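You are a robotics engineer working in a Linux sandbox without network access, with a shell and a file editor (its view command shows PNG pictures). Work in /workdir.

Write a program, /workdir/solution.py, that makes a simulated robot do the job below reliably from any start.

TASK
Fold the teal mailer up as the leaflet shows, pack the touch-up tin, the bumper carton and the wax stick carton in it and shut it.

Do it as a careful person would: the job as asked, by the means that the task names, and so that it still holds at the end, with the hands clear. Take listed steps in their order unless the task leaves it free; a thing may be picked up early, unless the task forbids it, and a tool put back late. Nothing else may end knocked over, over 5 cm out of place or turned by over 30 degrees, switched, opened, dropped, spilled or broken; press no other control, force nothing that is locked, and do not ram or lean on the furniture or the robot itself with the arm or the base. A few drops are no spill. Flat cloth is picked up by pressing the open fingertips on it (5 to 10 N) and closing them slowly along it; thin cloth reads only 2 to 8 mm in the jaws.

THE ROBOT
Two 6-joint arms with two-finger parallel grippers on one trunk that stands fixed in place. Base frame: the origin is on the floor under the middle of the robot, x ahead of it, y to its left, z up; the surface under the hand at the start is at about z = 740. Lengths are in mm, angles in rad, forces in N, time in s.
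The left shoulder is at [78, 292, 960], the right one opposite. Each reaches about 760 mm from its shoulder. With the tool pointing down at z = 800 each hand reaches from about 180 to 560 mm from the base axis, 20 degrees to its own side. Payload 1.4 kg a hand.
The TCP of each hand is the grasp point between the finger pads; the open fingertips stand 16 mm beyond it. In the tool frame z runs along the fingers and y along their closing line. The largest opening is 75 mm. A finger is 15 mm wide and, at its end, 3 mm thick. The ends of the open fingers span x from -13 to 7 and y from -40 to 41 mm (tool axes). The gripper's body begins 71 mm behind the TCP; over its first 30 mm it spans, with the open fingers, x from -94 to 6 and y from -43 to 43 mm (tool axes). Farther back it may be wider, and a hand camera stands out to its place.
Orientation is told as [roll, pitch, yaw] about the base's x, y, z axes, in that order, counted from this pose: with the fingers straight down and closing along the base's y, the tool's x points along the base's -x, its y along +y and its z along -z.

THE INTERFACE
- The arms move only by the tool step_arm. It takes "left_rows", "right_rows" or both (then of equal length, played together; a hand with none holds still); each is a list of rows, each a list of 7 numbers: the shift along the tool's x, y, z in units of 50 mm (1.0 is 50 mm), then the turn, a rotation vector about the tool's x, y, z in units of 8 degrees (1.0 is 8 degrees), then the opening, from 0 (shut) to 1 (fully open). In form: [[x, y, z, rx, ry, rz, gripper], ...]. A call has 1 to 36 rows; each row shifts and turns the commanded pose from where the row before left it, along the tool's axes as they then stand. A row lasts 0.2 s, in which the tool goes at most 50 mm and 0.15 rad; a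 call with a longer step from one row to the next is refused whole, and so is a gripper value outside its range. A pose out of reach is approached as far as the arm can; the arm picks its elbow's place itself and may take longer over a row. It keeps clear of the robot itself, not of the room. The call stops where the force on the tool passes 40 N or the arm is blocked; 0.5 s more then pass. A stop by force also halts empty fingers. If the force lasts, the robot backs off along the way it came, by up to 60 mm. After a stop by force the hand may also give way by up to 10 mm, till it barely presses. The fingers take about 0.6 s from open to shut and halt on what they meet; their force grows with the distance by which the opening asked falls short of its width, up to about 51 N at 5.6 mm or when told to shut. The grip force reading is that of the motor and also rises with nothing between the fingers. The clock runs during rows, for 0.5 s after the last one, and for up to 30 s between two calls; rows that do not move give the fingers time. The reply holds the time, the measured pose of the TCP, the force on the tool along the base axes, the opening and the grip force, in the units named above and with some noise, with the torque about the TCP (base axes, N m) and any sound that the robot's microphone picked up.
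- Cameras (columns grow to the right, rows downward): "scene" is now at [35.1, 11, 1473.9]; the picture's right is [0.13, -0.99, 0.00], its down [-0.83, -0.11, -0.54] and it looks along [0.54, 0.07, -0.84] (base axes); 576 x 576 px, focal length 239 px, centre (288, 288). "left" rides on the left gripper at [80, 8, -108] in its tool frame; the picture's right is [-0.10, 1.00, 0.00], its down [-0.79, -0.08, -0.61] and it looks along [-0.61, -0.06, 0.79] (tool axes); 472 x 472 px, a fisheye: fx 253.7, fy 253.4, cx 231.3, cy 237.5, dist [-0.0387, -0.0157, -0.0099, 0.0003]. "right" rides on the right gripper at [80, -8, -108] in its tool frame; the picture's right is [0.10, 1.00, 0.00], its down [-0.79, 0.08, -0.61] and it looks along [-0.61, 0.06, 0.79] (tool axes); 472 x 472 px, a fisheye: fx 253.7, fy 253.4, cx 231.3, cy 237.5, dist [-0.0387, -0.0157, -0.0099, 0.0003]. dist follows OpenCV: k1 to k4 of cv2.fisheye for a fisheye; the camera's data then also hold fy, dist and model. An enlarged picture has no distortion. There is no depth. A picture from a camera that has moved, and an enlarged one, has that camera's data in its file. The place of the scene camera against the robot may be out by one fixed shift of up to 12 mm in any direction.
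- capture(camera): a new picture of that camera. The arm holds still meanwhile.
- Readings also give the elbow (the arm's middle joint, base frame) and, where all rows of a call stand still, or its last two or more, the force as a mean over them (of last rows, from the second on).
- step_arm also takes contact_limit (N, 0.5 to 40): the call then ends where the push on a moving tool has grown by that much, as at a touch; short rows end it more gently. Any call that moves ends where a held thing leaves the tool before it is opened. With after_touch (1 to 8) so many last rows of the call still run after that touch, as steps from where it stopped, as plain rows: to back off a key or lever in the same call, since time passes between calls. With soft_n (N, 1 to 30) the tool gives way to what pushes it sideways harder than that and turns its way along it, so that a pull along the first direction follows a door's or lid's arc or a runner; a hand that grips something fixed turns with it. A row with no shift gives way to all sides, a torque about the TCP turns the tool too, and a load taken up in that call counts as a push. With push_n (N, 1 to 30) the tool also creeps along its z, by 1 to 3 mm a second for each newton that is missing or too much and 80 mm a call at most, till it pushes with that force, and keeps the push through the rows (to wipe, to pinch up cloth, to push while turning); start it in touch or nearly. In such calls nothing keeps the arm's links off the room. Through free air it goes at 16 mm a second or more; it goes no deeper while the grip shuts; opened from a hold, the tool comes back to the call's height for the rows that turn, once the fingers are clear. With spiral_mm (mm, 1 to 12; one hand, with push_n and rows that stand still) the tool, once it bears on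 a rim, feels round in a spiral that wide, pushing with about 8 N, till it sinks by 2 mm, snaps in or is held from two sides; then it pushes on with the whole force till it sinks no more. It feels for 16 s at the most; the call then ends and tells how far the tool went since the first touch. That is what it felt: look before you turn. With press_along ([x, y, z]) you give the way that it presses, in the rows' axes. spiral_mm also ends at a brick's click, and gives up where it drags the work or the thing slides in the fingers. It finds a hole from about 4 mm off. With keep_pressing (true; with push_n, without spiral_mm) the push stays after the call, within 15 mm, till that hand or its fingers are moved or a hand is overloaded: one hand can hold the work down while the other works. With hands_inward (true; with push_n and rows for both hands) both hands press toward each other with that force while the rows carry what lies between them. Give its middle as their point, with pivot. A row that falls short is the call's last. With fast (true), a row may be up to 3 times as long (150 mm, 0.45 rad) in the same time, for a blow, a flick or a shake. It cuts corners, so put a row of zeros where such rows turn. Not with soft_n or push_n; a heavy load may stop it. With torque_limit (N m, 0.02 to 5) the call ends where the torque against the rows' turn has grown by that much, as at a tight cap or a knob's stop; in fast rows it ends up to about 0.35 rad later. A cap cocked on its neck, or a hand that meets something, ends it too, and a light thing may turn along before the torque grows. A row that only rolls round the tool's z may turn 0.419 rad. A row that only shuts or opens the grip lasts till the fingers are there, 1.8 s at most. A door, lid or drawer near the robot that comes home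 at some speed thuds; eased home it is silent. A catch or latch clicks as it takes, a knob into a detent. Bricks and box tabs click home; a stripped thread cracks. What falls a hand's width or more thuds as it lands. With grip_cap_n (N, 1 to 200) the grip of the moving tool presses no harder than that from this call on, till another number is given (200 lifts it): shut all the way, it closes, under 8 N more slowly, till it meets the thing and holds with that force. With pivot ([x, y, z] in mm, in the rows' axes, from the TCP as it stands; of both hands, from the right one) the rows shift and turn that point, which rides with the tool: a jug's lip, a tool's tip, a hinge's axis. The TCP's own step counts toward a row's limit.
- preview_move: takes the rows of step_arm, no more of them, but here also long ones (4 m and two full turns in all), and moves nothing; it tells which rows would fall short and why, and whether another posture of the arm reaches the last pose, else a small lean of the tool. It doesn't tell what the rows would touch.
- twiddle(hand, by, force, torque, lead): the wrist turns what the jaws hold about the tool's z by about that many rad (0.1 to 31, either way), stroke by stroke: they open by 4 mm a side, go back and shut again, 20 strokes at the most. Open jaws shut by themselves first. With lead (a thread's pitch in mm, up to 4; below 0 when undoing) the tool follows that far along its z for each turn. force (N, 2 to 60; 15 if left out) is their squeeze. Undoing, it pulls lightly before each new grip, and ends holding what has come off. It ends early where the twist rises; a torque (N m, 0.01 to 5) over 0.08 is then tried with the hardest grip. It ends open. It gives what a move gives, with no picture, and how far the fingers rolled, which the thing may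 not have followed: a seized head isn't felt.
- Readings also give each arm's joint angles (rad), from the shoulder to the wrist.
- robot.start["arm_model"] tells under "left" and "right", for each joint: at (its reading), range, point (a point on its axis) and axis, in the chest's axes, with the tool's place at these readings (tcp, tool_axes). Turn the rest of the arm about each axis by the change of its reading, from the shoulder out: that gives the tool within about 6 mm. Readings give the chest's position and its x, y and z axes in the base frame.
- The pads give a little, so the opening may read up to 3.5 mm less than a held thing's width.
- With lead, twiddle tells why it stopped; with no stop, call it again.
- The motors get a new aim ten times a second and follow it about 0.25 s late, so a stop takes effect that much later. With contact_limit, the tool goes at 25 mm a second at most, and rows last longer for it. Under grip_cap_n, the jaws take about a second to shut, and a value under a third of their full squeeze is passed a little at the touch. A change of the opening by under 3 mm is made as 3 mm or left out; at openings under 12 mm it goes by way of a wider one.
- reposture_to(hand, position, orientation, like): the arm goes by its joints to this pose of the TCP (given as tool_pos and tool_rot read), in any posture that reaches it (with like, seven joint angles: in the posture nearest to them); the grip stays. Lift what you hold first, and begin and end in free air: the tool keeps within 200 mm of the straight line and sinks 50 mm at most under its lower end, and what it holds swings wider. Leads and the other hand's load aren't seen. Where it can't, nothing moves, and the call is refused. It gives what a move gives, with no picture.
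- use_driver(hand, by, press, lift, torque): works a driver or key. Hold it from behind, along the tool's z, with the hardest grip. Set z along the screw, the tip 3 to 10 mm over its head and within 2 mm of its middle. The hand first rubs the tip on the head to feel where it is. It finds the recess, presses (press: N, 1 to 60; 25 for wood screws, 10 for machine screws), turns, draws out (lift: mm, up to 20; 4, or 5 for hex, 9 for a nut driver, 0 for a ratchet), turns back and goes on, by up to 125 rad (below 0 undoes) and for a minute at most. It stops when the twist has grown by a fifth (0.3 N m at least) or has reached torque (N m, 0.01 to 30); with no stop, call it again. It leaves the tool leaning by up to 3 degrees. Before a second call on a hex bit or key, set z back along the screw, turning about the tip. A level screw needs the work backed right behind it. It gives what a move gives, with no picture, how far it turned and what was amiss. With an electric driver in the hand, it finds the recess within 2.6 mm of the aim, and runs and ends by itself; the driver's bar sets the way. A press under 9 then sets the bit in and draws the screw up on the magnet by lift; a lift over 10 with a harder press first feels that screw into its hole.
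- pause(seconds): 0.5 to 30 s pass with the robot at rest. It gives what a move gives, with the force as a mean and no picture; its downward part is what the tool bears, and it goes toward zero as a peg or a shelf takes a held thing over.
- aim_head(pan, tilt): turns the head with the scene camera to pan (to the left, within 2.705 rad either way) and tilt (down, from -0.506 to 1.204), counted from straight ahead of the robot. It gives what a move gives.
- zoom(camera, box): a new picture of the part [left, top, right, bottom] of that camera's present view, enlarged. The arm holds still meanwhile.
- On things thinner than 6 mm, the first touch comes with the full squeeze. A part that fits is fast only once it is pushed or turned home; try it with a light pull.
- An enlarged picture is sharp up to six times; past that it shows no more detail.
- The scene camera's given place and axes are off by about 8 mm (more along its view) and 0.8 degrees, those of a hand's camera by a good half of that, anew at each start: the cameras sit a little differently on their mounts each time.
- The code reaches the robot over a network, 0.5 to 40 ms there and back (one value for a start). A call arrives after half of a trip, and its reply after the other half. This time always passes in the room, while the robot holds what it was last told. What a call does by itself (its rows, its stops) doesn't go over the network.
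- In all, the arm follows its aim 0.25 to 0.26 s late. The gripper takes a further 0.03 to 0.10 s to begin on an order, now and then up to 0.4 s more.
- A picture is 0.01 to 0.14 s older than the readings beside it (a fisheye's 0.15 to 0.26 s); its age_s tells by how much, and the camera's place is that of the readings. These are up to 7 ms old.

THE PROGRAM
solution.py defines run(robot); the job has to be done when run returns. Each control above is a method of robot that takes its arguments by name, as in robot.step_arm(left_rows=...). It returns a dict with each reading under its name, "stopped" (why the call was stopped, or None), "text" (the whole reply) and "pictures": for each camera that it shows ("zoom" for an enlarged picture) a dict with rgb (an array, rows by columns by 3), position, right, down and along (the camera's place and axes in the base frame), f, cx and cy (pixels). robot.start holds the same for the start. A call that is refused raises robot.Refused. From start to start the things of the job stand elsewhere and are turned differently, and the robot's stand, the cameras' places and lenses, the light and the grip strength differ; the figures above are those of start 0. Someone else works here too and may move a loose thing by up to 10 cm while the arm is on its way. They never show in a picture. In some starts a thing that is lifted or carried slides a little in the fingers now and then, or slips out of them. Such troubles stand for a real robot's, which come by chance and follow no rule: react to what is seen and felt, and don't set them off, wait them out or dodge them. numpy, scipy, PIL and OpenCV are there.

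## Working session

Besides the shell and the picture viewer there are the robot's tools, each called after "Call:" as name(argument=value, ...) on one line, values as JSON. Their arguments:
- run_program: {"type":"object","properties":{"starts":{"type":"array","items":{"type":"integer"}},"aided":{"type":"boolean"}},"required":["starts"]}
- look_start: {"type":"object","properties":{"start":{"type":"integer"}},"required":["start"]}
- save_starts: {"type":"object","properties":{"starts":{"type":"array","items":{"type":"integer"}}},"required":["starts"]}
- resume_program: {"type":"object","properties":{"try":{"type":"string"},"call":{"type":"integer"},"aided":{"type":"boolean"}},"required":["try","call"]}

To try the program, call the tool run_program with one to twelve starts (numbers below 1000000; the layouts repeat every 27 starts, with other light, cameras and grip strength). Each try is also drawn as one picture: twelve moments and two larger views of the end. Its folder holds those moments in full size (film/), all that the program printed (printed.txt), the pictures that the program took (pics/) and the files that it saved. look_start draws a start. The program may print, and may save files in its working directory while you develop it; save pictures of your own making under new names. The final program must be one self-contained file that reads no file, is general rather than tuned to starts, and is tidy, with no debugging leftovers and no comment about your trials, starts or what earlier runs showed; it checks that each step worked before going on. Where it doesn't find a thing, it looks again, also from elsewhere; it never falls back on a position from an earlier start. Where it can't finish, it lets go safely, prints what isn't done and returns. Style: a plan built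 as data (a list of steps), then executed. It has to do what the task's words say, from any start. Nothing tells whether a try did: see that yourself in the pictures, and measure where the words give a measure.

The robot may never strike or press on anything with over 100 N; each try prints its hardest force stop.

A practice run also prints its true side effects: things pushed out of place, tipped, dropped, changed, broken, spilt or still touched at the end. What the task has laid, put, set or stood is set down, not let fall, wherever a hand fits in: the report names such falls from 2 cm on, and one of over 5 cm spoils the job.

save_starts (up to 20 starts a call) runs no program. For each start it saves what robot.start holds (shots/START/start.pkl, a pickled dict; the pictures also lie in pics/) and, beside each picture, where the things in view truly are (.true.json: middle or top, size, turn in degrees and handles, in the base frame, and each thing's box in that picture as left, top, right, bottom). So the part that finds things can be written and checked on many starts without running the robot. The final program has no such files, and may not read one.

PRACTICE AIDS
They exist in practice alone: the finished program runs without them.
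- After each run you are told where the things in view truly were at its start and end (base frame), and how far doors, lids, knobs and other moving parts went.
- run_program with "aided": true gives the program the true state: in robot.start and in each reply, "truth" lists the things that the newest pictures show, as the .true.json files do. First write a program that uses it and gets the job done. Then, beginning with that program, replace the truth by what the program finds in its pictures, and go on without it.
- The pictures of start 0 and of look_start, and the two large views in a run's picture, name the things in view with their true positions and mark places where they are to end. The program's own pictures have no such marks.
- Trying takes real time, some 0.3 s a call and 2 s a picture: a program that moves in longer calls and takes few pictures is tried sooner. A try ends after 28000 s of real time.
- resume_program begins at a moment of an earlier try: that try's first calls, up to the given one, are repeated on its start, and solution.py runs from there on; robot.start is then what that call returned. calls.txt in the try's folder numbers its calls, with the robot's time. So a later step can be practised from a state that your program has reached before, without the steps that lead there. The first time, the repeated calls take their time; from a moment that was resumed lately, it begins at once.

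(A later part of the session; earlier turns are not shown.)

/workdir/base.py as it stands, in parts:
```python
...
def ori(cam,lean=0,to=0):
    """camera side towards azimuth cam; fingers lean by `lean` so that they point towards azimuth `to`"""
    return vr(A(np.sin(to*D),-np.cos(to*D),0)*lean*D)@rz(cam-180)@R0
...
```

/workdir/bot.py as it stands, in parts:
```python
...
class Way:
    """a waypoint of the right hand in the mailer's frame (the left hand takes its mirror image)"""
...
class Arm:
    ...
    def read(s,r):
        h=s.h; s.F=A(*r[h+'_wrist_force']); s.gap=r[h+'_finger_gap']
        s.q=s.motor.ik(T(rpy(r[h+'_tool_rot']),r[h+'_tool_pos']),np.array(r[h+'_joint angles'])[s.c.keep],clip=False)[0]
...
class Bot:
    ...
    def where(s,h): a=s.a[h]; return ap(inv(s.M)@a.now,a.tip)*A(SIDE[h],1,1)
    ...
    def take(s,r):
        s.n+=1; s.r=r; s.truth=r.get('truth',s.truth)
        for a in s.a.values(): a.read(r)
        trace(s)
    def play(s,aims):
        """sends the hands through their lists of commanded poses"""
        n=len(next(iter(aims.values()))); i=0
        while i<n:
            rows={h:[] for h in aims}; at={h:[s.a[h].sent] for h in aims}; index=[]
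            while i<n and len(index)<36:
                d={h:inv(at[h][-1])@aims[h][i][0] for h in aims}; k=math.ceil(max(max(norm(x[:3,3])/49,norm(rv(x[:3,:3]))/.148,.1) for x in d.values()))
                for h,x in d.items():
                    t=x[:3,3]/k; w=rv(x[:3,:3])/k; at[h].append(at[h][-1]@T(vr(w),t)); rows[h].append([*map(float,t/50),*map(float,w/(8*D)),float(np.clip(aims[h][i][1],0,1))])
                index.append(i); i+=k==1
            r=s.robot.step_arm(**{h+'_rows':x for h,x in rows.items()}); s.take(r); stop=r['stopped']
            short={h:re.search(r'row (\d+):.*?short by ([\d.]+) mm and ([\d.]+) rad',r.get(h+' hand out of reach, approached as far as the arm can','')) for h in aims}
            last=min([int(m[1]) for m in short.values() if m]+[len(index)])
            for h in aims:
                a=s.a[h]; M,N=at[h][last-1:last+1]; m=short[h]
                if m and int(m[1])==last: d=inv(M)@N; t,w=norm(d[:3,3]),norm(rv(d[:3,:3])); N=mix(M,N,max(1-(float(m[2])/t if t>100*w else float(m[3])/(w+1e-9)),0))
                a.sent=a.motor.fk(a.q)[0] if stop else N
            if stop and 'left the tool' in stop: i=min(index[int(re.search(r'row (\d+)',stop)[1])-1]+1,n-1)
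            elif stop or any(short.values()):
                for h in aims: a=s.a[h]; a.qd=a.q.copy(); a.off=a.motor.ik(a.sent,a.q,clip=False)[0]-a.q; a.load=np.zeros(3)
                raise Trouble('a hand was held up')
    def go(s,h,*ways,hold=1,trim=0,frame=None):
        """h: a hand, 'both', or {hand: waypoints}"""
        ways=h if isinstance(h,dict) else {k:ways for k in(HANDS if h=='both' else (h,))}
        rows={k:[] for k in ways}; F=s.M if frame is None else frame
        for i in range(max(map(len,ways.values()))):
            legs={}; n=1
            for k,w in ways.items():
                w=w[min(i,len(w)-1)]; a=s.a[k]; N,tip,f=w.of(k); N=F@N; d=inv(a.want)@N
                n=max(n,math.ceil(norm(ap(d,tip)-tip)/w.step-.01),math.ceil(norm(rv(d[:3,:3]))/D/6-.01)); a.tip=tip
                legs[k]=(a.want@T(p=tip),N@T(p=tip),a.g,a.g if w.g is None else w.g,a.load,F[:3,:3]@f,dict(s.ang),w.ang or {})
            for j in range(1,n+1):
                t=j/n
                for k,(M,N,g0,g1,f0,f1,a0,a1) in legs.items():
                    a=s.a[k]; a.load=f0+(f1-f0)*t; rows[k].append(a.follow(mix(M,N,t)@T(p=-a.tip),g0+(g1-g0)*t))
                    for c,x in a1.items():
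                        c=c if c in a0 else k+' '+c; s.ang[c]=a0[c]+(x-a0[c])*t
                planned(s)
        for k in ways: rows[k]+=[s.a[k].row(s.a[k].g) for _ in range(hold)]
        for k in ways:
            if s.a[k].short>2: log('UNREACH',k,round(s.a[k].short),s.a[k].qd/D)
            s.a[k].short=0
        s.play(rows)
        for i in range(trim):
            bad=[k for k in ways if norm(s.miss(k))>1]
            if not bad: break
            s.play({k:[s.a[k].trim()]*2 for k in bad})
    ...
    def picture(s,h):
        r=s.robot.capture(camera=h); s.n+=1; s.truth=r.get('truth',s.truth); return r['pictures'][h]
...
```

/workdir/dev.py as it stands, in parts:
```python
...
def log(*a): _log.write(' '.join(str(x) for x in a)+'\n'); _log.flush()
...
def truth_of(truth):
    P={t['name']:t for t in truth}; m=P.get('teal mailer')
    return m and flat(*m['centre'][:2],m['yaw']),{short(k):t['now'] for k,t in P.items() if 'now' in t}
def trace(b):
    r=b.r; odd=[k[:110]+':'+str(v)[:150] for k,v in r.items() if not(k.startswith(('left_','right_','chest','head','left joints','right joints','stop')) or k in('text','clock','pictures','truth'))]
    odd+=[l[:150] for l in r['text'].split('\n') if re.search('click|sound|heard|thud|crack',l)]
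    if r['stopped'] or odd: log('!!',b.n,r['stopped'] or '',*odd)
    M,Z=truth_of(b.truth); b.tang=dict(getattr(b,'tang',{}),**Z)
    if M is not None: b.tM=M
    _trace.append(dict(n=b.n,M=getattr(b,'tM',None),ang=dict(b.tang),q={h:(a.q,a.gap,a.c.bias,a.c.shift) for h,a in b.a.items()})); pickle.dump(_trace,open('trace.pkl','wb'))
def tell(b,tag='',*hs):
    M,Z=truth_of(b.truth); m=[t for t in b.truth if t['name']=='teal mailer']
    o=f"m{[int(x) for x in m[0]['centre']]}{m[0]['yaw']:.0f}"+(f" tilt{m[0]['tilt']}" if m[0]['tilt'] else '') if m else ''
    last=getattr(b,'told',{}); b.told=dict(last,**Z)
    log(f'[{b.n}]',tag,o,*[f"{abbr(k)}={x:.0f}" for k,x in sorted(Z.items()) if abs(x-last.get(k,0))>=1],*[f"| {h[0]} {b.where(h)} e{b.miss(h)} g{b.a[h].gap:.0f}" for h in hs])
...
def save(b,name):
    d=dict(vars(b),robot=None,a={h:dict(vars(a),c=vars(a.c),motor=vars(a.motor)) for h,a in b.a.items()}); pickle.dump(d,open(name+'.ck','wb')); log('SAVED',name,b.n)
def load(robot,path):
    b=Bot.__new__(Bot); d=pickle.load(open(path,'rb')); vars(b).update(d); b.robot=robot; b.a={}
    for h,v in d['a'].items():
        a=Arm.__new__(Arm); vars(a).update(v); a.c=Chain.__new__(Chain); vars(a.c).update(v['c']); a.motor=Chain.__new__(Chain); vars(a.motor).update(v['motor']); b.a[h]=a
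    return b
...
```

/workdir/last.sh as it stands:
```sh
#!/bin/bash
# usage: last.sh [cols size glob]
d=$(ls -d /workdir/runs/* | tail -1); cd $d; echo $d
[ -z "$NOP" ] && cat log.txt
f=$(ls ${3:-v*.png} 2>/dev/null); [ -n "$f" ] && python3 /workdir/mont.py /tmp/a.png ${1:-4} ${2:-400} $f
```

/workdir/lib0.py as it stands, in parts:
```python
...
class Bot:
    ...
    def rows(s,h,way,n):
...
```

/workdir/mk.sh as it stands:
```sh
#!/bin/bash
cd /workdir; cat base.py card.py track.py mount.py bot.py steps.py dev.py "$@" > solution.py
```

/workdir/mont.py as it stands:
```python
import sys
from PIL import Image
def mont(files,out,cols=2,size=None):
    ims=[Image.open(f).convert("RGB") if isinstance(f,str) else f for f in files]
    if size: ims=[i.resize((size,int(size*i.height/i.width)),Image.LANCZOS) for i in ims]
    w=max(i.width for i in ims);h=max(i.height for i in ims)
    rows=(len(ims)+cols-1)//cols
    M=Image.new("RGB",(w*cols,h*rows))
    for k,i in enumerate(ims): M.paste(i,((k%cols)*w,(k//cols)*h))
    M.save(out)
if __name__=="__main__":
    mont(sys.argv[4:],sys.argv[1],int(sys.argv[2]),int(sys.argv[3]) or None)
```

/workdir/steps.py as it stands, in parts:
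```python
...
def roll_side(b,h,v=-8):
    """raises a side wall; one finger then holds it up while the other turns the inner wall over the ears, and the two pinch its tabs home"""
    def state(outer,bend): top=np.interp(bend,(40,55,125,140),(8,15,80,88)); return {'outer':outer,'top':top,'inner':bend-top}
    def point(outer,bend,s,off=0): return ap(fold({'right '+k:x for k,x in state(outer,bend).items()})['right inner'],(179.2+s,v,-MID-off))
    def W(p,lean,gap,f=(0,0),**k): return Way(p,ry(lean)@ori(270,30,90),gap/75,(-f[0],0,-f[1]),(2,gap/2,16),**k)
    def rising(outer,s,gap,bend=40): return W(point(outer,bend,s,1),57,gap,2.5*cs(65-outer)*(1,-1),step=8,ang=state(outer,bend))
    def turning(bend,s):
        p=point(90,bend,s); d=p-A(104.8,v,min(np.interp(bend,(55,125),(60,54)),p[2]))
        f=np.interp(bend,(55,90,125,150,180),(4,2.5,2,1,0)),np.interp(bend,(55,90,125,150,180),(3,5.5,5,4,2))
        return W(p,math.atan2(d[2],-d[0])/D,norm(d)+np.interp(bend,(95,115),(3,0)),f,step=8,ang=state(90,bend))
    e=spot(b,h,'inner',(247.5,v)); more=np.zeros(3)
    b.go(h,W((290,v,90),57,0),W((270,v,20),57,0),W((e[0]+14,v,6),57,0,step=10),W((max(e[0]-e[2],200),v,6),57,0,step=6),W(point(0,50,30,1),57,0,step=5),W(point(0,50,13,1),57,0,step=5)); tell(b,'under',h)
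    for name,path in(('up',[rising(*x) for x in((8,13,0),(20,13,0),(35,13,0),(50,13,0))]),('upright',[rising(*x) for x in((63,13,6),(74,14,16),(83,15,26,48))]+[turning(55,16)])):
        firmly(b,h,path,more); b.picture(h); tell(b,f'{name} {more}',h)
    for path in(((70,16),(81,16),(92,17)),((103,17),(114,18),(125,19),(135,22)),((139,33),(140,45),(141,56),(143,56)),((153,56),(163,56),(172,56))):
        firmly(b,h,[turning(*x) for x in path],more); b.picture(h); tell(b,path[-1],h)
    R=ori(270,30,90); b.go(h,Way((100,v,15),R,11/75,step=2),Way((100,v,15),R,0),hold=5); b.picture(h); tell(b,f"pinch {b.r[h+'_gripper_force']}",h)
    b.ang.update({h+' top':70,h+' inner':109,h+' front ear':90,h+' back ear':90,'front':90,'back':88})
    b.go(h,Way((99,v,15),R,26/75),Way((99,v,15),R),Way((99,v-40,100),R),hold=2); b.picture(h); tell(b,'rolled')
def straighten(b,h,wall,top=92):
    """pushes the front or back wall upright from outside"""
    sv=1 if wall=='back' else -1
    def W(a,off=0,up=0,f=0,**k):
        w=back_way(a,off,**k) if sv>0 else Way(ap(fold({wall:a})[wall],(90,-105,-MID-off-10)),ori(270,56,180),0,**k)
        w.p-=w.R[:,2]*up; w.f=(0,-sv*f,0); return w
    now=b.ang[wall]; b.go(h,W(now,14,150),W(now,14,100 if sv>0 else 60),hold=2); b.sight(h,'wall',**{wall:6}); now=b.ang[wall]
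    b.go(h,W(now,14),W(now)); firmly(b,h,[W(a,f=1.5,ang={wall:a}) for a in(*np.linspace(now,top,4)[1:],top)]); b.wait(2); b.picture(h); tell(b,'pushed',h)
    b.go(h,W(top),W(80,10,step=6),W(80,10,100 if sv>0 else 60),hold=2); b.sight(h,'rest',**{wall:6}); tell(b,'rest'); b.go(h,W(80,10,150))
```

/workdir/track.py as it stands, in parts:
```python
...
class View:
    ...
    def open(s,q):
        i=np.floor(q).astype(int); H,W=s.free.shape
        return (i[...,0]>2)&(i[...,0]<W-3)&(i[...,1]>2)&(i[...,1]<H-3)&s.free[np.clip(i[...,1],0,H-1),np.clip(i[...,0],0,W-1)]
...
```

```bash
cd /workdir && cat runs/075_start0/log.txt; cat runs/074_start0/log.txt; ls runs/075_start0/pics | tail -30; cat tr.py
```

```text
== leftroll
[278] under m[404, -2, 741]-86 li=32 lo=6 lt=10 | l [189.9  -6.1  10.1] e[ 0.7  1.9 -1.2] g0
[283] up [ 1.3 -0.2 -0.6] m[404, -2, 741]-86 li=26 lo=53 lt=8 | l [151.6 -11.5  72.2] e[-2.1 -3.5 -0.8] g0
[288] upright [ 1.7  0.1 -0.2] m[404, -2, 741]-86 lbe=90 li=39 lo=90 lt=18 | l [89.4 -8.5 85.4] e[ 0.2 -0.5 -1.8] g35
[292] (92, 17) m[404, -3, 741]-86 li=40 lt=58 | l [81.  -7.4 73. ] e[-0.   0.6 -2.5] g35
[297] (135, 22) m[404, -3, 741]-86 li=43 lt=99 | l [79.8 -7.8 53.1] e[-0.1  0.2 -3. ] g24
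[302] (143, 56) m[404, -3, 741]-86 li=48 lo=89 | l [63.6 -5.8 25.7] e[ 2.   2.2 -0.8] g42
!! 304 stopped in row 1 (left hand): the held thing left the tool; the commanded pose is now the measured one
!! 306 stopped in row 1 (left hand): the held thing left the tool; the commanded pose is now the measured one
[308] (172, 56) m[404, -3, 741]-86 li=102 lt=72 | l [ 89.6 -12.5  11.9] e[ 2.3 -4.5 -3.3] g18
[310] pinch 42.0 m[404, -3, 741]-86 li=111 lt=69 | l [101.1 -11.8  12.6] e[ 1.1 -3.8 -2.4] g8
[312] rolled m[404, -3, 741]-86 li=108
SAVED leftroll 315
== flatten
[317] see l anchor 86 0.72 [ 3.7  0.6 -1.5] lid:1/-2
[319] held [-1.7  2.2 24.4] m[404, -3, 741]-86 | l [ 57.2 -19.8   0. ] e[ 2.2 -1.8 -2. ] g0
[321] see r wing 152 0.68 [-1.6 -0.7  0.7]
[323] pushed m[404, -3, 741]-86 back=82 lid=-4 rw=-16 | r [134.9  85.3 117.7] e[ 1.5 -5.6 -8.7] g0
[325] see r rest 172 0.82 [ 0.2 -0.7 -0.6] rbe:92/94
[325] rest m[404, -3, 741]-86 lid=-2 rw=-3
SAVED flatten 325
== rightlift
[328] see r lift 183 0.86 [-0.7 -0.4  1.2]
[328] bend 1 m[404, -3, 741]-86
[330] in m[404, -3, 741]-86 | r [241.   -9.    0.6] e[-6.5 -4.   0.8] g75
[333] 18 m[404, -3, 741]-86 ri=6 ro=1 rt=6 | r [240.1  -8.5  20.3] e[-3.8 -3.5 -2.9] g75
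[335] 36 m[404, -3, 741]-86 ri=17 ro=-0 rt=14 | r [232.5  -8.9  38.4] e[-1.4 -3.9 -4.1] g67
[337] 54 m[404, -3, 741]-86 ri=32 rt=16 | r [221.1  -8.9  52.2] e[ 2.6 -3.9 -5.7] g60
[341] see r lift 235 0.89 [-0.6  2.2  0.1] ri:17/12 rt:0/2
[341] bend 18 m[404, -3, 741]-86 ri=12 rt=2
SAVED rightlift 342
== rightroll
[343] under m[404, -3, 741]-86 ri=23 ro=8 rt=10 | r [192.9  -9.9   7.5] e[ 3.8 -1.9 -3.8] g0
[348] up [ 0.6  0.6 -0.1] m[404, -3, 741]-86 ri=18 ro=53 rt=8 | r [152.4  -9.3  73.5] e[-1.3 -1.3  0.5] g0
[353] upright [-0.1  1.   0.5] m[404, -3, 741]-86 rfe=91 ri=27 ro=90 rt=18 | r [92.5 -8.7 87.1] e[ 3.2 -0.7 -0.1] g34
[357] (92, 17) m[404, -3, 741]-86 rfe=93 ri=29 rt=65 | r [78.6 -6.7 75.4] e[-2.4  1.3 -0.1] g32
[362] (135, 22) m[404, -3, 741]-86 back=83 rfe=91 ri=53 rt=88 | r [78.5 -7.  56.1] e[-1.4  1.  -0. ] g24
[367] (143, 56) m[404, -3, 741]-86 rbe=90 ri=57 ro=89 rt=91 | r [63.5 -7.7 22.5] e[ 1.9  0.3 -4. ] g43
!! 369 stopped in row 1 (right hand): the held thing left the tool; the commanded pose is now the measured one
[372] (172, 56) m[405, -2, 741]-86 back=86 ri=97 ro=90 rt=74 | r [86.5 -3.5 17.1] e[-0.7  4.5  2. ] g18
!! 373 stopped in row 2 (right hand): the held thing left the tool; the commanded pose is now the measured one
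[375] pinch 50.9 m[405, -2, 742]-86 ri=112 rt=68 | r [99.6 -5.8 16. ] e[-0.4  2.2  1. ] g8
[377] rolled m[402, 1, 741]-88 ri=62 ro=52 rt=53
SAVED rightroll 380
[315] open m[404, -3, 741]-86 li=89 lo=89 | l [96.7 -5.7 53.3] e[-3.3  2.3  9.3] g18
[318] down m[404, -3, 741]-86 li=87 lt=77 | l [92.6 -7.1 16.1] e[-1.4  0.9  0.1] g31
[320] 22 F0.2 m[404, -3, 741]-86 li=90 lt=79 | l [94.1 -9.6 14.9] e[ 0.1 -1.6 -1.1] g22
!! 321 stopped in row 5 (left hand): the held thing left the tool; the commanded pose is now the measured one
[323] 16 F5.6 m[404, -3, 741]-86 li=102 lt=72 | l [97.9 -7.9 15.4] e[ 0.9  0.1 -0.6] g16
!! 324 stopped in row 2 (left hand): the held thing left the tool; the commanded pose is now the measured one
[326] 11 F0.0 m[405, -4, 741]-86 li=110 lt=69 | l [99.6 -8.  16.4] e[0.1 0.  0.4] g11
[328] 7 F33.8 m[405, -4, 742]-86 | l [99.5 -7.8 16.4] e[-0.5  0.2  0.4] g9
[330] 0 F33.7 m[405, -4, 742]-86 | l [99.6 -7.7 16.4] e[-0.4  0.3  0.4] g9
[334] open m[405, -4, 741]-86 | l [96.8 -9.4 15.9] e[-0.2 -1.4 -0.1] g30
373_right.json
373_right.png
375_right.json
375_right.png
378_right.json
378_right.png
384_right.json
384_right.png
386_right.json
386_right.png
388_right.json
388_right.png
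392_right.json
392_right.png
399_right.json
399_right.png
404_right.json
404_right.png
409_right.json
409_right.png
414_right.json
414_right.png
419_right.json
419_right.png
424_right.json
424_right.png
427_right.json
427_right.png
429_right.json
429_right.png
import geo; from geo import *
import glob
def trace_of(run=None): return pickle.load(open((run or sorted(glob.glob('/workdir/runs/*'))[-1])+'/trace.pkl','rb'))
def frame(t):
    H={}
    for h,(q,g,bias,shift) in t['q'].items():
        c=geo._B.a[h].c; c.bias,c.shift=bias,shift; H[h]={k:v for k,v in armparts(h,c,q,g).items() if k!='upper'}
    return H
if __name__=='__main__':
    lo,hi=int(sys.argv[1]),int(sys.argv[2])
    for t in trace_of():
        if lo<=t['n']<=hi:
            H=frame(t); print(t['n'],t['M'][:2,3],round(yaw_of(t['M'])),*[f"{h[0]}:{k}/{abbr(n)}={d:.0f}" for h in H for (k,n),d in clearance(H[h],t['M'],t['ang'],10).items()])
            FRAMES.append((str(t['n']),faces(t['M'],t['ang'],H),t['M']))
    if len(sys.argv)>3: show(az=float(sys.argv[3]),el=float(sys.argv[4]),half=200)
```

```bash
cd /workdir && tail -14 runs/075_start0/calls.txt | cut -c1-200; cd runs/075_start0/pics; ls | grep png | tr '\n' ' ' | cut -c1-1500; python3 /workdir/mont.py /tmp/a.png 3 472 419_right.png 424_right.png 427_right.png 429_right.png
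```

```text
367 575.5 s capture
368 576.8 s step_arm
369 578.4 s step_arm
370 579.4 s step_arm
371 580.2 s step_arm
372 580.2 s capture
373 582.2 s step_arm
374 583.9 s step_arm
375 583.9 s capture
376 586.0 s step_arm
377 586.1 s capture
378 588.4 s step_arm
379 591.7 s step_arm
380 594.7 s step_arm
331_left.png 336_left.png 340_left.png 346_left.png 351_left.png 357_left.png 359_left.png 361_left.png 367_left.png 371_right.png 373_right.png 375_right.png 378_right.png 384_right.png 386_right.png 388_right.png 392_right.png 399_right.png 404_right.png 409_right.png 414_right.png 419_right.png 424_right.png 427_right.png 429_right.png 
```

View /tmp/a.png

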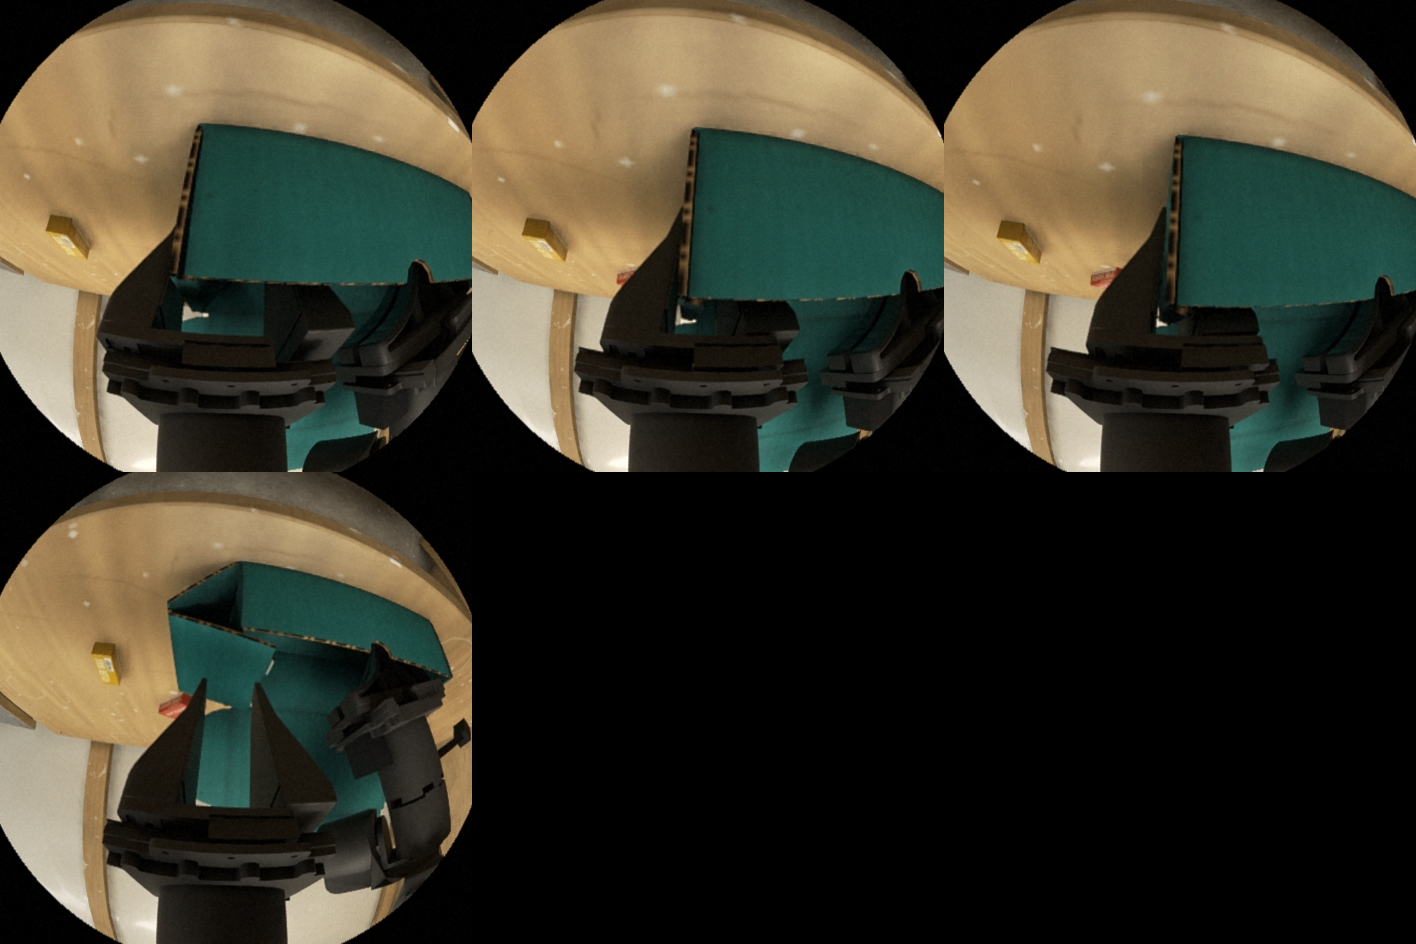

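```bash
cd /workdir && python3 - <<'E'
s=open('steps.py').read()
old=s[s.index("    b.go(h,Way((99,v,15),R,26/75)"):s.index("def straighten")]
s=s.replace(old,"    save(b,'pinched')\n")
open('steps.py','w').write(s)
E
cat > e28.py <<'E'
def main(robot):
    b=load(robot,'/workdir/runs/075_start0/rightlift.ck'); h='right'; v=-8
    roll_side(b,h); R=ori(270,30,90)
    log(b.r['text'])
    for f in (4,8,12,16):
        b.go(h,Way((100,v,15),R,0,(0,0,-f)),hold=5); b.picture(h); tell(b,f'down {f} {b.a[h].F}',h); log([ (t['name'],t.get('now')) for t in b.truth if 'right' in t['name']], [t for t in b.truth if t['name']=='teal mailer'])
    b.go(h,Way((100,v,15),R,0),hold=3)
    for g in (12,16,22,30):
        b.go(h,Way((100,v,15),R,g/75),hold=5); b.picture(h); tell(b,f'open {g}',h)
    save(b,'opened')
E
./mk.sh e28.py
```

```text
(no output)
```

Call:
resume_program(try="075_start0", call=342, aided=true)

```text
start 0: the program ran to its end; ended at 598 s after 49 calls; force stops 0; side effects: kit box is still touched; kit box left inner is still touched; picture: runs/076_start0/film.png
truly, at the start (base frame, mm): teal mailer middle [440.0, 57.0, 741.0], turned -71.0 degrees; touch-up tin middle [645.0, 437.0, 751.0], turned 155.0 degrees; teal mailer inside top [444.0, 58.0, 743.0], turned -71.0 degrees; bumper carton middle [640.0, -152.0, 750.0], turned 142.0 degrees; wax stick carton middle [466.0, -243.0, 749.0], turned 179.0 degrees; teal mailer right front ear middle [397.0, -91.0, 741.0], turned to -0.0 degrees (shut 90.0, open 0.0); teal mailer front wall middle [355.0, 26.0, 741.0], turned to 0.0 degrees (shut 90.0, open 0.0); teal mailer left front ear middle [314.0, 145.0, 741.0], turned to -0.0 degrees (shut 90.0, open 0.0); teal mailer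 right outer wall middle [486.0, -74.0, 741.0], turned to -0.0 degrees (shut 90.0, open 0.0); teal mailer right wall top middle [498.0, -109.0, 741.0], turned to 0.0 degrees (shut 90.0, open 0.0); teal mailer left wall top middle [382.0, 222.0, 741.0], turned to 0.0 degrees (shut 90.0, open 0.0); teal mailer left outer wall middle [394.0, 187.0, 741.0], turned to -0.0 degrees (shut 90.0, open 0.0); teal mailer left inner wall middle [369.0, 258.0, 741.0], turned to 0.0 degrees (shut 90.0, open 0.0); teal mailer right inner wall middle [511.0, -144.0, 741.0], turned to 0.0 degrees (shut 90.0, open 0.0); teal mailer left back ear middle [483.0, 204.0, 741.0], turned to 0.0 degrees (shut 90.0, open 0.0); teal mailer right back ear middle [566.0, -32.0, 741.0], turned to 0.0 degrees (shut 90.0, open 0.0)
truly, at the end (base frame, mm): teal mailer middle [405.0, -2.0, 741.0], turned -86.0 degrees; touch-up tin middle [645.0, 437.0, 751.0], turned 155.0 degrees; bumper carton middle [640.0, -152.0, 750.0], turned 142.0 degrees; wax stick carton middle [516.0, -248.0, 749.0], turned 174.0 degrees; teal mailer right outer wall middle [413.0, -105.0, 776.0], turned to 89.7 degrees (shut 90.0, open 0.0); teal mailer right inner wall middle [412.0, -98.0, 778.0], turned to 98.2 degrees (shut 90.0, open 0.0); teal mailer right front ear middle [381.0, -104.0, 774.0], turned to 89.5 degrees (shut 90.0, open 0.0); teal mailer left inner wall middle [399.0, 80.0, 785.0], turned to 87.1 degrees (shut 90.0, open 0.0); teal mailer right wall top middle [412.0, -102.0, 811.0], turned to 81.2 degrees (shut 90.0, open 0.0); teal mailer right back ear middle [445.0, -100.0, 775.0], turned to 89.5 degrees (shut 90.0, open 0.0); teal mailer left front ear middle [366.0, 95.0, 774.0], turned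 to 89.4 degrees (shut 90.0, open 0.0); teal mailer left outer wall middle [397.0, 102.0, 776.0], turned to 87.7 degrees (shut 90.0, open 0.0); teal mailer left back ear middle [429.0, 100.0, 775.0], turned to 89.3 degrees (shut 90.0, open 0.0); teal mailer front wall middle [349.0, -6.0, 776.0], turned to 90.5 degrees (shut 90.0, open 0.0); teal mailer left wall top middle [397.0, 100.0, 812.0], turned to 63.0 degrees (shut 90.0, open 0.0); teal mailer back wall middle [462.0, 2.0, 776.0], turned to 88.1 degrees (shut 90.0, open 0.0)
truly, parts that move: teal mailer right front ear turns from 90 (shut) to 0 (open) degrees: -0 at the start, -0 to 100.1 on the way, 89.5 at the end; teal mailer front wall turns from 90 (shut) to 0 (open) degrees: 0 at the start, 0 to 92.4 on the way, 90.5 at the end; teal mailer left front ear turns from 90 (shut) to 0 (open) degrees: -0 at the start, -0 to 90.1 on the way, 89.4 at the end; teal mailer right outer wall turns from 90 (shut) to 0 (open) degrees: -0 at the start, -0 to 90.7 on the way, 89.7 at the end; teal mailer right wall top turns from 90 (shut) to 0 (open) degrees: 0 at the start, 0 to 95.8 on the way, 81.2 at the end; teal mailer left wall top turns from 90 (shut) to 0 (open) degrees: 0 at the start, 0 to 98.8 on the way, 63 at the end; teal mailer left outer wall turns from 90 (shut) to 0 (open) degrees: -0 at the start, -0 to 90.4 on the way, 87.7 at the end; teal mailer left inner wall turns from 90 (shut) to 0 (open) degrees: 0 at the start, 0 to 111 on the way, 87.1 at the end
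```

```bash
cd /workdir && ./last.sh 4 400 nothing
```

```text
/workdir/runs/076_start0
[343] under m[404, -3, 741]-86 ri=23 ro=8 rt=10 | r [192.9  -9.7   7.4] e[ 3.7 -1.7 -3.9] g0
[348] up [ 0.4  0.7 -0.1] m[404, -3, 741]-86 ri=18 ro=52 rt=8 | r [152.7  -9.2  73.5] e[-0.9 -1.2  0.5] g0
[353] upright [-0.2  1.3  0.8] m[404, -3, 741]-86 rfe=93 ri=26 ro=90 rt=19 | r [92.7 -9.  85.9] e[ 3.4 -1.  -1.2] g34
[357] (92, 17) m[404, -3, 741]-86 rfe=94 ri=28 rt=65 | r [79.5 -6.2 75. ] e[-1.5  1.8 -0.4] g34
[362] (135, 22) m[404, -3, 741]-86 back=84 rfe=91 ri=52 rt=88 | r [78.4 -6.1 54.3] e[-1.5  1.9 -1.9] g25
[367] (143, 56) m[404, -3, 741]-86 back=84 rbe=91 rfe=90 ri=57 ro=89 rt=92 | r [63.8 -9.  21.9] e[ 2.1 -1.  -4.5] g42
[371] (172, 56) m[405, -2, 741]-86 back=86 rbe=92 rfe=91 ri=92 ro=90 rt=77 | r [86.6 -5.7 19.4] e[-0.7  2.3  4.3] g20
!! 372 stopped in row 2 (right hand): the held thing left the tool; the commanded pose is now the measured one heard:click, click heard: click, click
[374] pinch 50.7 m[405, -2, 741]-86 back=88 li=88 lo=88 lt=62 rbe=90 rfe=90 ri=99 rt=81 | r [100.   -5.1  18. ] e[0.  2.9 3. ] g8
SAVED pinched 374
clock: 581.9
left_tool_pos: [379.0, 47.8, 761.6]
left_tool_rot: [0.04, -0.319, -1.468]
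left_wrist_force: [0.5, -0.1, 1.4]
left_mean force: [0.64, -0.28, 1.53]
left_torque: [0.04, 0.06, 0.03]
left_finger_gap: 0.0
left_gripper_force: 39.4
left_joint angles: [0.661, 0.667, 0.0, 1.845, 0.375, 1.372, -0.773]
left_elbow: [205.1, 186.9, 1166.9]
right_tool_pos: [399.1, -100.5, 770.8]
right_tool_rot: [0.051, -0.526, 0.019]
right_wrist_force: [2.0, 3.5, 0.0]
right_mean force: [1.8, 2.64, 0.41]
right_torque: [-0.11, -0.07, -0.1]
right_finger_gap: 8.5
right_gripper_force: 50.7
right_joint angles: [0.574, 0.508, 0.0, 2.149, 0.003, 1.794, 0.485]
right_elbow: [183.9, -219.1, 1191.1]
right joints allow a turn about the tool's z of: [1.571, -2.618]
chest position: [0.1, 0.0, 960.1]
chest axes: [[1.0, 0.0, 0.0], [0.0, 1.0, 0.0], [0.0, 0.0, 1.0]]
head pan, tilt: [0.134, 1.0]
[376] down 4 [2.9 3.6 4. ] m[405, -2, 741]-86 | r [100.1  -5.7  17.4] e[0.1 2.3 2.4] g8
[('teal mailer right outer wall', 89.9), ('teal mailer right inner wall', 99.4), ('teal mailer right front ear', 89.5), ('teal mailer right wall top', 81.0), ('teal mailer right back ear', 89.5)] [{'name': 'teal mailer', 'centre': [405.0, -2.0, 741.0], 'size': [206.0, 113.0, 3.0], 'yaw': -86.0, 'tilt': 0, 'foot_top_z': [740.0, 743.0]}]
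[378] down 8 [2.6 3.7 7. ] m[405, -2, 742]-86 | r [100.   -6.3  17. ] e[0.  1.7 2. ] g8
[('teal mailer right outer wall', 89.8), ('teal mailer right inner wall', 99.4), ('teal mailer right front ear', 89.5), ('teal mailer right wall top', 81.0), ('teal mailer right back ear', 89.5)] [{'name': 'teal mailer', 'centre': [405.0, -2.0, 742.0], 'size': [206.0, 113.0, 3.0], 'yaw': -86.0, 'tilt': 0, 'foot_top_z': [740.0, 743.0]}]
[380] down 12 [ 1.9  2.7 10. ] m[405, -2, 741]-86 | r [99.9 -7.1 16.4] e[-0.1  0.9  1.4] g8
[('teal mailer right outer wall', 89.7), ('teal mailer right inner wall', 99.4), ('teal mailer right front ear', 89.5), ('teal mailer right wall top', 81.0), ('teal mailer right back ear', 89.5)] [{'name': 'teal mailer', 'centre': [405.0, -2.0, 741.0], 'size': [206.0, 113.0, 3.0], 'yaw': -86.0, 'tilt': 0, 'foot_top_z': [740.0, 743.0]}]
[382] down 16 [ 3.1  3.2 12.8] m[405, -2, 741]-86 | r [100.4  -7.8  15.8] e[0.4 0.2 0.8] g8
[('teal mailer right outer wall', 89.7), ('teal mailer right inner wall', 99.4), ('teal mailer right front ear', 89.5), ('teal mailer right wall top', 81.0), ('teal mailer right back ear', 89.5)] [{'name': 'teal mailer', 'centre': [405.0, -2.0, 741.0], 'size': [206.0, 113.0, 3.0], 'yaw': -86.0, 'tilt': 0, 'foot_top_z': [740.0, 743.0]}]
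[385] open 12 m[405, -2, 741]-86 ri=98 | r [99.5 -5.4 18. ] e[-0.5  2.6  3. ] g12
[387] open 16 m[405, -2, 741]-86 | r [99.3 -5.6 18.1] e[-0.7  2.4  3.1] g16
[389] open 22 m[405, -2, 741]-86 | r [99.6 -5.6 18. ] e[-0.4  2.4  3. ] g21
[391] open 30 m[405, -2, 741]-86 | r [99.3 -5.7 18.1] e[-0.7  2.3  3.1] g30
SAVED opened 391
```

```bash
cd /workdir
cat e27.py; cat > e28.py <<'E'
def st(b,h,tag):
    b.picture(h); Z=truth_of(b.truth)[1]; log(b.n,tag,[Z.get(h+' '+k) for k in('outer','top','inner','front ear','back ear')],Z.get('front'),Z.get('back'),b.where(h),b.a[h].gap,b.r[h+'_gripper_force'])
def main(robot):
    b=load(robot,'/workdir/runs/073_start0/pinch.ck'); h='left'; v=-8; R=ori(270,30,90)
    b.go(h,Way((99,v,50),R,30/75),Way((93,v,30),R,32/75,step=6),hold=3); st(b,h,'down')
    for g,u in((22,95),(18,97),(15,98),(12,100)):
        b.go(h,Way((u,v,30),R,g/75,step=2),hold=4); st(b,h,g)
    save(b,'near')
    for z in (26,22,18,14,10):
        b.go(h,Way((100,v,z),R,12/75,step=2),hold=4); st(b,h,f'z{z}')
    b.go(h,Way((100,v,10),R,0),hold=6); st(b,h,'shut')
    b.go(h,Way((100,v,10),R,14/75),hold=6); st(b,h,'open')
E
./mk.sh e28.py
```

```text
def main(robot):
    b=load(robot,'/workdir/runs/073_start0/pinch.ck'); h='left'; R=ori(270,30,90); v=-8
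    def W(z,g,f=None,u=100,**k): return Way((u,v,z),R,g/75,f,(2,0,16),**k)
    b.go(h,W(44,18),W(44,18),hold=3); b.picture(h); tell(b,'open',h)
    b.go(h,W(30,24,u=96,step=6),W(16,30,u=94,step=5),hold=2,trim=1); b.picture(h); tell(b,'down',h)
    for g in(22,16,11,7,0):
        b.go(h,W(16,g,u=min(105-g/2,100)),hold=4); b.picture(h); tell(b,f"{g} F{b.r['left_gripper_force']}",h)
    tipview(b,h,60)
    b.go(h,W(16,16),W(16,30,u=97),hold=4); b.picture(h); tell(b,'open',h); snap(b,(-90,0,30),80)
```

Call:
resume_program(try="073_start0", call=313, aided=true)

```text
start 0: the program ran to its end; ended at 515 s after 25 calls; force stops 0; side effects: kit box is still touched; picture: runs/077_start0/film.png
truly, at the start (base frame, mm): teal mailer middle [440.0, 57.0, 741.0], turned -71.0 degrees; touch-up tin middle [645.0, 437.0, 751.0], turned 155.0 degrees; teal mailer inside top [444.0, 58.0, 743.0], turned -71.0 degrees; bumper carton middle [640.0, -152.0, 750.0], turned 142.0 degrees; wax stick carton middle [466.0, -243.0, 749.0], turned 179.0 degrees; teal mailer right front ear middle [397.0, -91.0, 741.0], turned to -0.0 degrees (shut 90.0, open 0.0); teal mailer front wall middle [355.0, 26.0, 741.0], turned to 0.0 degrees (shut 90.0, open 0.0); teal mailer left front ear middle [314.0, 145.0, 741.0], turned to -0.0 degrees (shut 90.0, open 0.0); teal mailer right outer wall middle [486.0, -74.0, 741.0], turned to -0.0 degrees (shut 90.0, open 0.0); teal mailer right wall top middle [498.0, -109.0, 741.0], turned to 0.0 degrees (shut 90.0, open 0.0); teal mailer left wall top middle [382.0, 222.0, 741.0], turned to 0.0 degrees (shut 90.0, open 0.0); teal mailer left outer wall middle [394.0, 187.0, 741.0], turned to -0.0 degrees (shut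 90.0, open 0.0); teal mailer left inner wall middle [369.0, 258.0, 741.0], turned to 0.0 degrees (shut 90.0, open 0.0); teal mailer right inner wall middle [511.0, -144.0, 741.0], turned to 0.0 degrees (shut 90.0, open 0.0); teal mailer left back ear middle [483.0, 204.0, 741.0], turned to 0.0 degrees (shut 90.0, open 0.0); teal mailer right back ear middle [566.0, -32.0, 741.0], turned to 0.0 degrees (shut 90.0, open 0.0)
truly, at the end (base frame, mm): teal mailer middle [404.0, -3.0, 741.0], turned -86.0 degrees; touch-up tin middle [645.0, 437.0, 751.0], turned 155.0 degrees; teal mailer inside top [408.0, -3.0, 743.0], turned -86.0 degrees; bumper carton middle [640.0, -152.0, 750.0], turned 142.0 degrees; wax stick carton middle [516.0, -248.0, 749.0], turned 174.0 degrees; teal mailer left outer wall middle [397.0, 100.0, 776.0], turned to 89.9 degrees (shut 90.0, open 0.0); teal mailer left front ear middle [367.0, 95.0, 774.0], turned to 89.5 degrees (shut 90.0, open 0.0); teal mailer left inner wall middle [398.0, 93.0, 779.0], turned to 109.5 degrees (shut 90.0, open 0.0); teal mailer right front ear middle [381.0, -105.0, 774.0], turned to 90.4 degrees (shut 90.0, open 0.0); teal mailer left back ear middle [430.0, 99.0, 776.0], turned to 89.5 degrees (shut 90.0, open 0.0); teal mailer left wall top middle [397.0, 97.0, 812.0], turned to 69.3 degrees (shut 90.0, open 0.0); teal mailer right back ear middle [445.0, -99.0, 776.0], turned to 93.9 degrees (shut 90.0, open 0.0); teal mailer front wall middle [349.0, -7.0, 776.0], turned to 91.0 degrees (shut 90.0, open 0.0); teal mailer right outer wall middle [414.0, -141.0, 742.0], turned to 0.1 degrees (shut 90.0, open 0.0); teal mailer back wall middle [463.0, 1.0, 776.0], turned to 86.7 degrees (shut 90.0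, open 0.0); teal mailer right wall top middle [417.0, -179.0, 742.0], turned to 0.0 degrees (shut 90.0, open 0.0)
truly, parts that move: teal mailer right front ear turns from 90 (shut) to 0 (open) degrees: -0 at the start, -0 to 90.4 on the way, 90.4 at the end; teal mailer front wall turns from 90 (shut) to 0 (open) degrees: 0 at the start, 0 to 91 on the way, 91 at the end; teal mailer left front ear turns from 90 (shut) to 0 (open) degrees: -0 at the start, -0 to 89.9 on the way, 89.5 at the end; teal mailer right outer wall turns from 90 (shut) to 0 (open) degrees: -0 at the start, -0 to 0.1 on the way, 0.1 at the end; teal mailer right wall top turns from 90 (shut) to 0 (open) degrees: 0 at the start, 0 to 0 on the way, 0 at the end; teal mailer left wall top turns from 90 (shut) to 0 (open) degrees: 0 at the start, 0 to 78.2 on the way, 69.3 at the end; teal mailer left outer wall turns from 90 (shut) to 0 (open) degrees: -0 at the start, -0 to 90.3 on the way, 89.9 at the end; teal mailer left inner wall turns from 90 (shut) to 0 (open) degrees: 0 at the start, 0 to 110 on the way, 109.5 at the end
```

```bash
cd /workdir && ./last.sh 4 400 nothing
```

```text
/workdir/runs/077_start0
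315 down [88.4, 75.3, 81.6, 89.4, 89.3] 91.0 87.4 [91.4 -4.5 30.9] 30.4 0.3
317 22 [89.0, 78.2, 87.1, 89.5, 89.4] 91.0 87.4 [95.9 -2.8 30.7] 21.6 0.6
319 18 [90.3, 76.4, 92.8, 89.9, 89.9] 91.0 87.4 [96.7 -3.  31. ] 17.3 8.8
!! 320 stopped in row 4 (left hand): the held thing left the tool; the commanded pose is now the measured one
322 15 [89.9, 69.3, 109.5, 89.5, 89.5] 91.0 86.7 [99.4 -6.3 30.7] 15.1 0.0
324 12 [89.9, 69.3, 109.5, 89.6, 89.5] 91.0 86.7 [99.7 -7.3 30.3] 12.1 0.1
SAVED near 324
326 z26 [89.9, 69.3, 109.5, 89.6, 89.5] 91.0 86.7 [100.   -7.6  25.9] 12.1 0.0
328 z22 [89.9, 69.3, 109.5, 89.6, 89.5] 91.0 86.7 [99.9 -7.3 22.7] 12.1 0.1
330 z18 [89.9, 69.3, 109.5, 89.6, 89.5] 91.0 86.7 [100.2  -7.7  18.2] 12.1 0.1
332 z14 [89.9, 69.3, 109.4, 89.6, 89.5] 91.0 86.7 [99.8 -7.3 15.3] 12.1 0.0
334 z10 [89.9, 69.3, 109.4, 89.6, 89.5] 91.0 86.7 [100.1  -7.2  11.5] 12.1 0.1
336 shut [90.0, 70.1, 110.0, 89.5, 89.5] 91.0 86.7 [100.8  -6.9  11.4] 8.3 51.2
338 open [89.9, 69.3, 109.5, 89.5, 89.5] 91.0 86.7 [101.   -7.2  10.4] 14.5 0.0
```

```bash
cd /workdir && python3 - <<'E'
s=open('bot.py').read()
s=s.replace("def play(s,aims):","def play(s,aims,**how):").replace("for h,x in rows.items()}); s.take(r)","for h,x in rows.items()},**how); s.take(r)")
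s=s.replace("hold=1,trim=0,frame=None):","hold=1,trim=0,frame=None,**how):").replace("        s.play(rows)\n","        s.play(rows,**how)\n")
s=s.replace("s.n+=1; s.r=r; s.truth=r.get('truth',s.truth)\n        for a","s.n+=1; s.r=r; s.truth=r.get('truth',s.truth); s.clicks=getattr(s,'clicks',0)+str(r.get('heard','')).count('click')\n        for a")
open('bot.py','w').write(s)
s=open('dev.py').read()
s=s.replace("    odd+=[l[:150] for l in r['text'].split('\\n') if re.search('click|sound|heard|thud|crack',l)]\n","")
s=s.replace("log('!!',b.n,r['stopped'] or '',*odd)","log('!!',b.n,(r['stopped'] or '').replace('; the commanded pose is now the measured one',''),*odd)")
s+='''def st(b,h,tag):
    b.picture(h); Z=truth_of(b.truth)[1]; log(b.n,tag,[Z.get(h+' '+k) for k in('outer','top','inner','front ear','back ear')],Z.get('front'),Z.get('back'),b.where(h),b.a[h].gap,b.r[h+'_gripper_force'])
'''
open('dev.py','w').write(s)
E
cat > e28.py <<'E'
def main(robot):
    b=load(robot,'/workdir/runs/077_start0/near.ck'); h='left'; v=-8; R=ori(270,30,90)
    b.go(h,Way((100,v,30),R,0),hold=10,grip_cap_n=6); st(b,h,'shut')
    for z,f in ((26,3),(22,6),(18,9),(14,12),(10,12)):
        b.go(h,Way((100,v,z),R,0,(0,0,-f),step=2),hold=4); st(b,h,f'z{z}')
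    b.go(h,Way((100,v,10),R,16/75),hold=6); st(b,h,'open')
E
./mk.sh e28.py
```

```text
(no output)
```

Call:
resume_program(try="077_start0", call=324, aided=true)

```text
start 0: the program ran to its end; ended at 516 s after 14 calls; force stops 0; side effects: kit box is still touched; kit box flap is still touched; kit box left roll is still touched; picture: runs/078_start0/film.png
truly, at the start (base frame, mm): teal mailer middle [440.0, 57.0, 741.0], turned -71.0 degrees; touch-up tin middle [645.0, 437.0, 751.0], turned 155.0 degrees; teal mailer inside top [444.0, 58.0, 743.0], turned -71.0 degrees; bumper carton middle [640.0, -152.0, 750.0], turned 142.0 degrees; wax stick carton middle [466.0, -243.0, 749.0], turned 179.0 degrees; teal mailer right front ear middle [397.0, -91.0, 741.0], turned to -0.0 degrees (shut 90.0, open 0.0); teal mailer front wall middle [355.0, 26.0, 741.0], turned to 0.0 degrees (shut 90.0, open 0.0); teal mailer left front ear middle [314.0, 145.0, 741.0], turned to -0.0 degrees (shut 90.0, open 0.0); teal mailer right outer wall middle [486.0, -74.0, 741.0], turned to -0.0 degrees (shut 90.0, open 0.0); teal mailer right wall top middle [498.0, -109.0, 741.0], turned to 0.0 degrees (shut 90.0, open 0.0); teal mailer left wall top middle [382.0, 222.0, 741.0], turned to 0.0 degrees (shut 90.0, open 0.0); teal mailer left outer wall middle [394.0, 187.0, 741.0], turned to -0.0 degrees (shut 90.0, open 0.0); teal mailer left inner wall middle [369.0, 258.0, 741.0], turned to 0.0 degrees (shut 90.0, open 0.0); teal mailer right inner wall middle [511.0, -144.0, 741.0], turned to 0.0 degrees (shut 90.0, open 0.0); teal mailer left back ear middle [483.0, 204.0, 741.0], turned to 0.0 degrees (shut 90.0, open 0.0); teal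 mailer right back ear middle [566.0, -32.0, 741.0], turned to 0.0 degrees (shut 90.0, open 0.0)
truly, at the end (base frame, mm): teal mailer middle [404.0, -3.0, 741.0], turned -86.0 degrees; touch-up tin middle [645.0, 437.0, 751.0], turned 155.0 degrees; teal mailer inside top [408.0, -3.0, 743.0], turned -86.0 degrees; bumper carton middle [640.0, -152.0, 750.0], turned 142.0 degrees; wax stick carton middle [516.0, -248.0, 749.0], turned 174.0 degrees; teal mailer left front ear middle [366.0, 95.0, 774.0], turned to 89.5 degrees (shut 90.0, open 0.0); teal mailer left outer wall middle [397.0, 100.0, 776.0], turned to 89.7 degrees (shut 90.0, open 0.0); teal mailer left inner wall middle [397.0, 93.0, 778.0], turned to 97.7 degrees (shut 90.0, open 0.0); teal mailer right front ear middle [381.0, -105.0, 774.0], turned to 90.3 degrees (shut 90.0, open 0.0); teal mailer left back ear middle [430.0, 99.0, 776.0], turned to 89.5 degrees (shut 90.0, open 0.0); teal mailer left wall top middle [397.0, 97.0, 811.0], turned to 81.7 degrees (shut 90.0, open 0.0); teal mailer right back ear middle [444.0, -99.0, 776.0], turned to 93.9 degrees (shut 90.0, open 0.0); teal mailer front wall middle [348.0, -7.0, 776.0], turned to 91.0 degrees (shut 90.0, open 0.0); teal mailer right outer wall middle [414.0, -141.0, 742.0], turned to 0.0 degrees (shut 90.0, open 0.0); teal mailer back wall middle [462.0, 1.0, 776.0], turned to 87.5 degrees (shut 90.0, open 0.0); teal mailer right wall top middle [417.0, -178.0, 742.0], turned to 0.0 degrees (shut 90.0, open 0.0)
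truly, parts that move: teal mailer right front ear turns from 90 (shut) to 0 (open) degrees: -0 at the start, -0 to 90.4 on the way, 90.3 at the end; teal mailer front wall turns from 90 (shut) to 0 (open) degrees: 0 at the start, 0 to 91 on the way, 91 at the end; teal mailer left front ear turns from 90 (shut) to 0 (open) degrees: -0 at the start, -0 to 89.9 on the way, 89.5 at the end; teal mailer right outer wall turns from 90 (shut) to 0 (open) degrees: -0 at the start, -0 to 0.1 on the way, 0 at the end; teal mailer right wall top turns from 90 (shut) to 0 (open) degrees: 0 at the start, 0 to 0 on the way, 0 at the end; teal mailer left wall top turns from 90 (shut) to 0 (open) degrees: 0 at the start, 0 to 81.7 on the way, 81.7 at the end; teal mailer left outer wall turns from 90 (shut) to 0 (open) degrees: -0 at the start, -0 to 90.3 on the way, 89.7 at the end; teal mailer left inner wall turns from 90 (shut) to 0 (open) degrees: 0 at the start, 0 to 110 on the way, 97.7 at the end
```

```bash
cd /workdir && ./last.sh 4 400 nothing
```

```text
/workdir/runs/078_start0
326 shut [90.0, 70.0, 110.0, 89.6, 89.6] 91.0 86.7 [100.4  -7.4  30.5] 9.2 4.6
328 z26 [89.8, 75.9, 104.3, 89.5, 89.5] 91.0 86.7 [101.1  -8.   27.9] 9.4 5.5
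!! 329  heard:click, click
330 z22 [89.7, 80.5, 99.8, 89.5, 89.5] 91.0 87.3 [100.7  -8.5  23.2] 9.5 6.6
332 z18 [89.7, 81.0, 99.3, 89.5, 89.5] 91.0 87.4 [100.6  -8.9  15.3] 9.5 6.6
334 z14 [89.7, 81.3, 99.0, 89.5, 89.5] 91.0 87.4 [101. -10.   7.] 9.4 6.2
336 z10 [89.8, 81.3, 99.0, 89.5, 89.5] 91.0 87.4 [100.7 -10.5   4.6] 9.4 5.4
338 open [89.7, 81.7, 97.7, 89.5, 89.5] 91.0 87.5 [97.9 -8.6  6.5] 16.3 0.1
```

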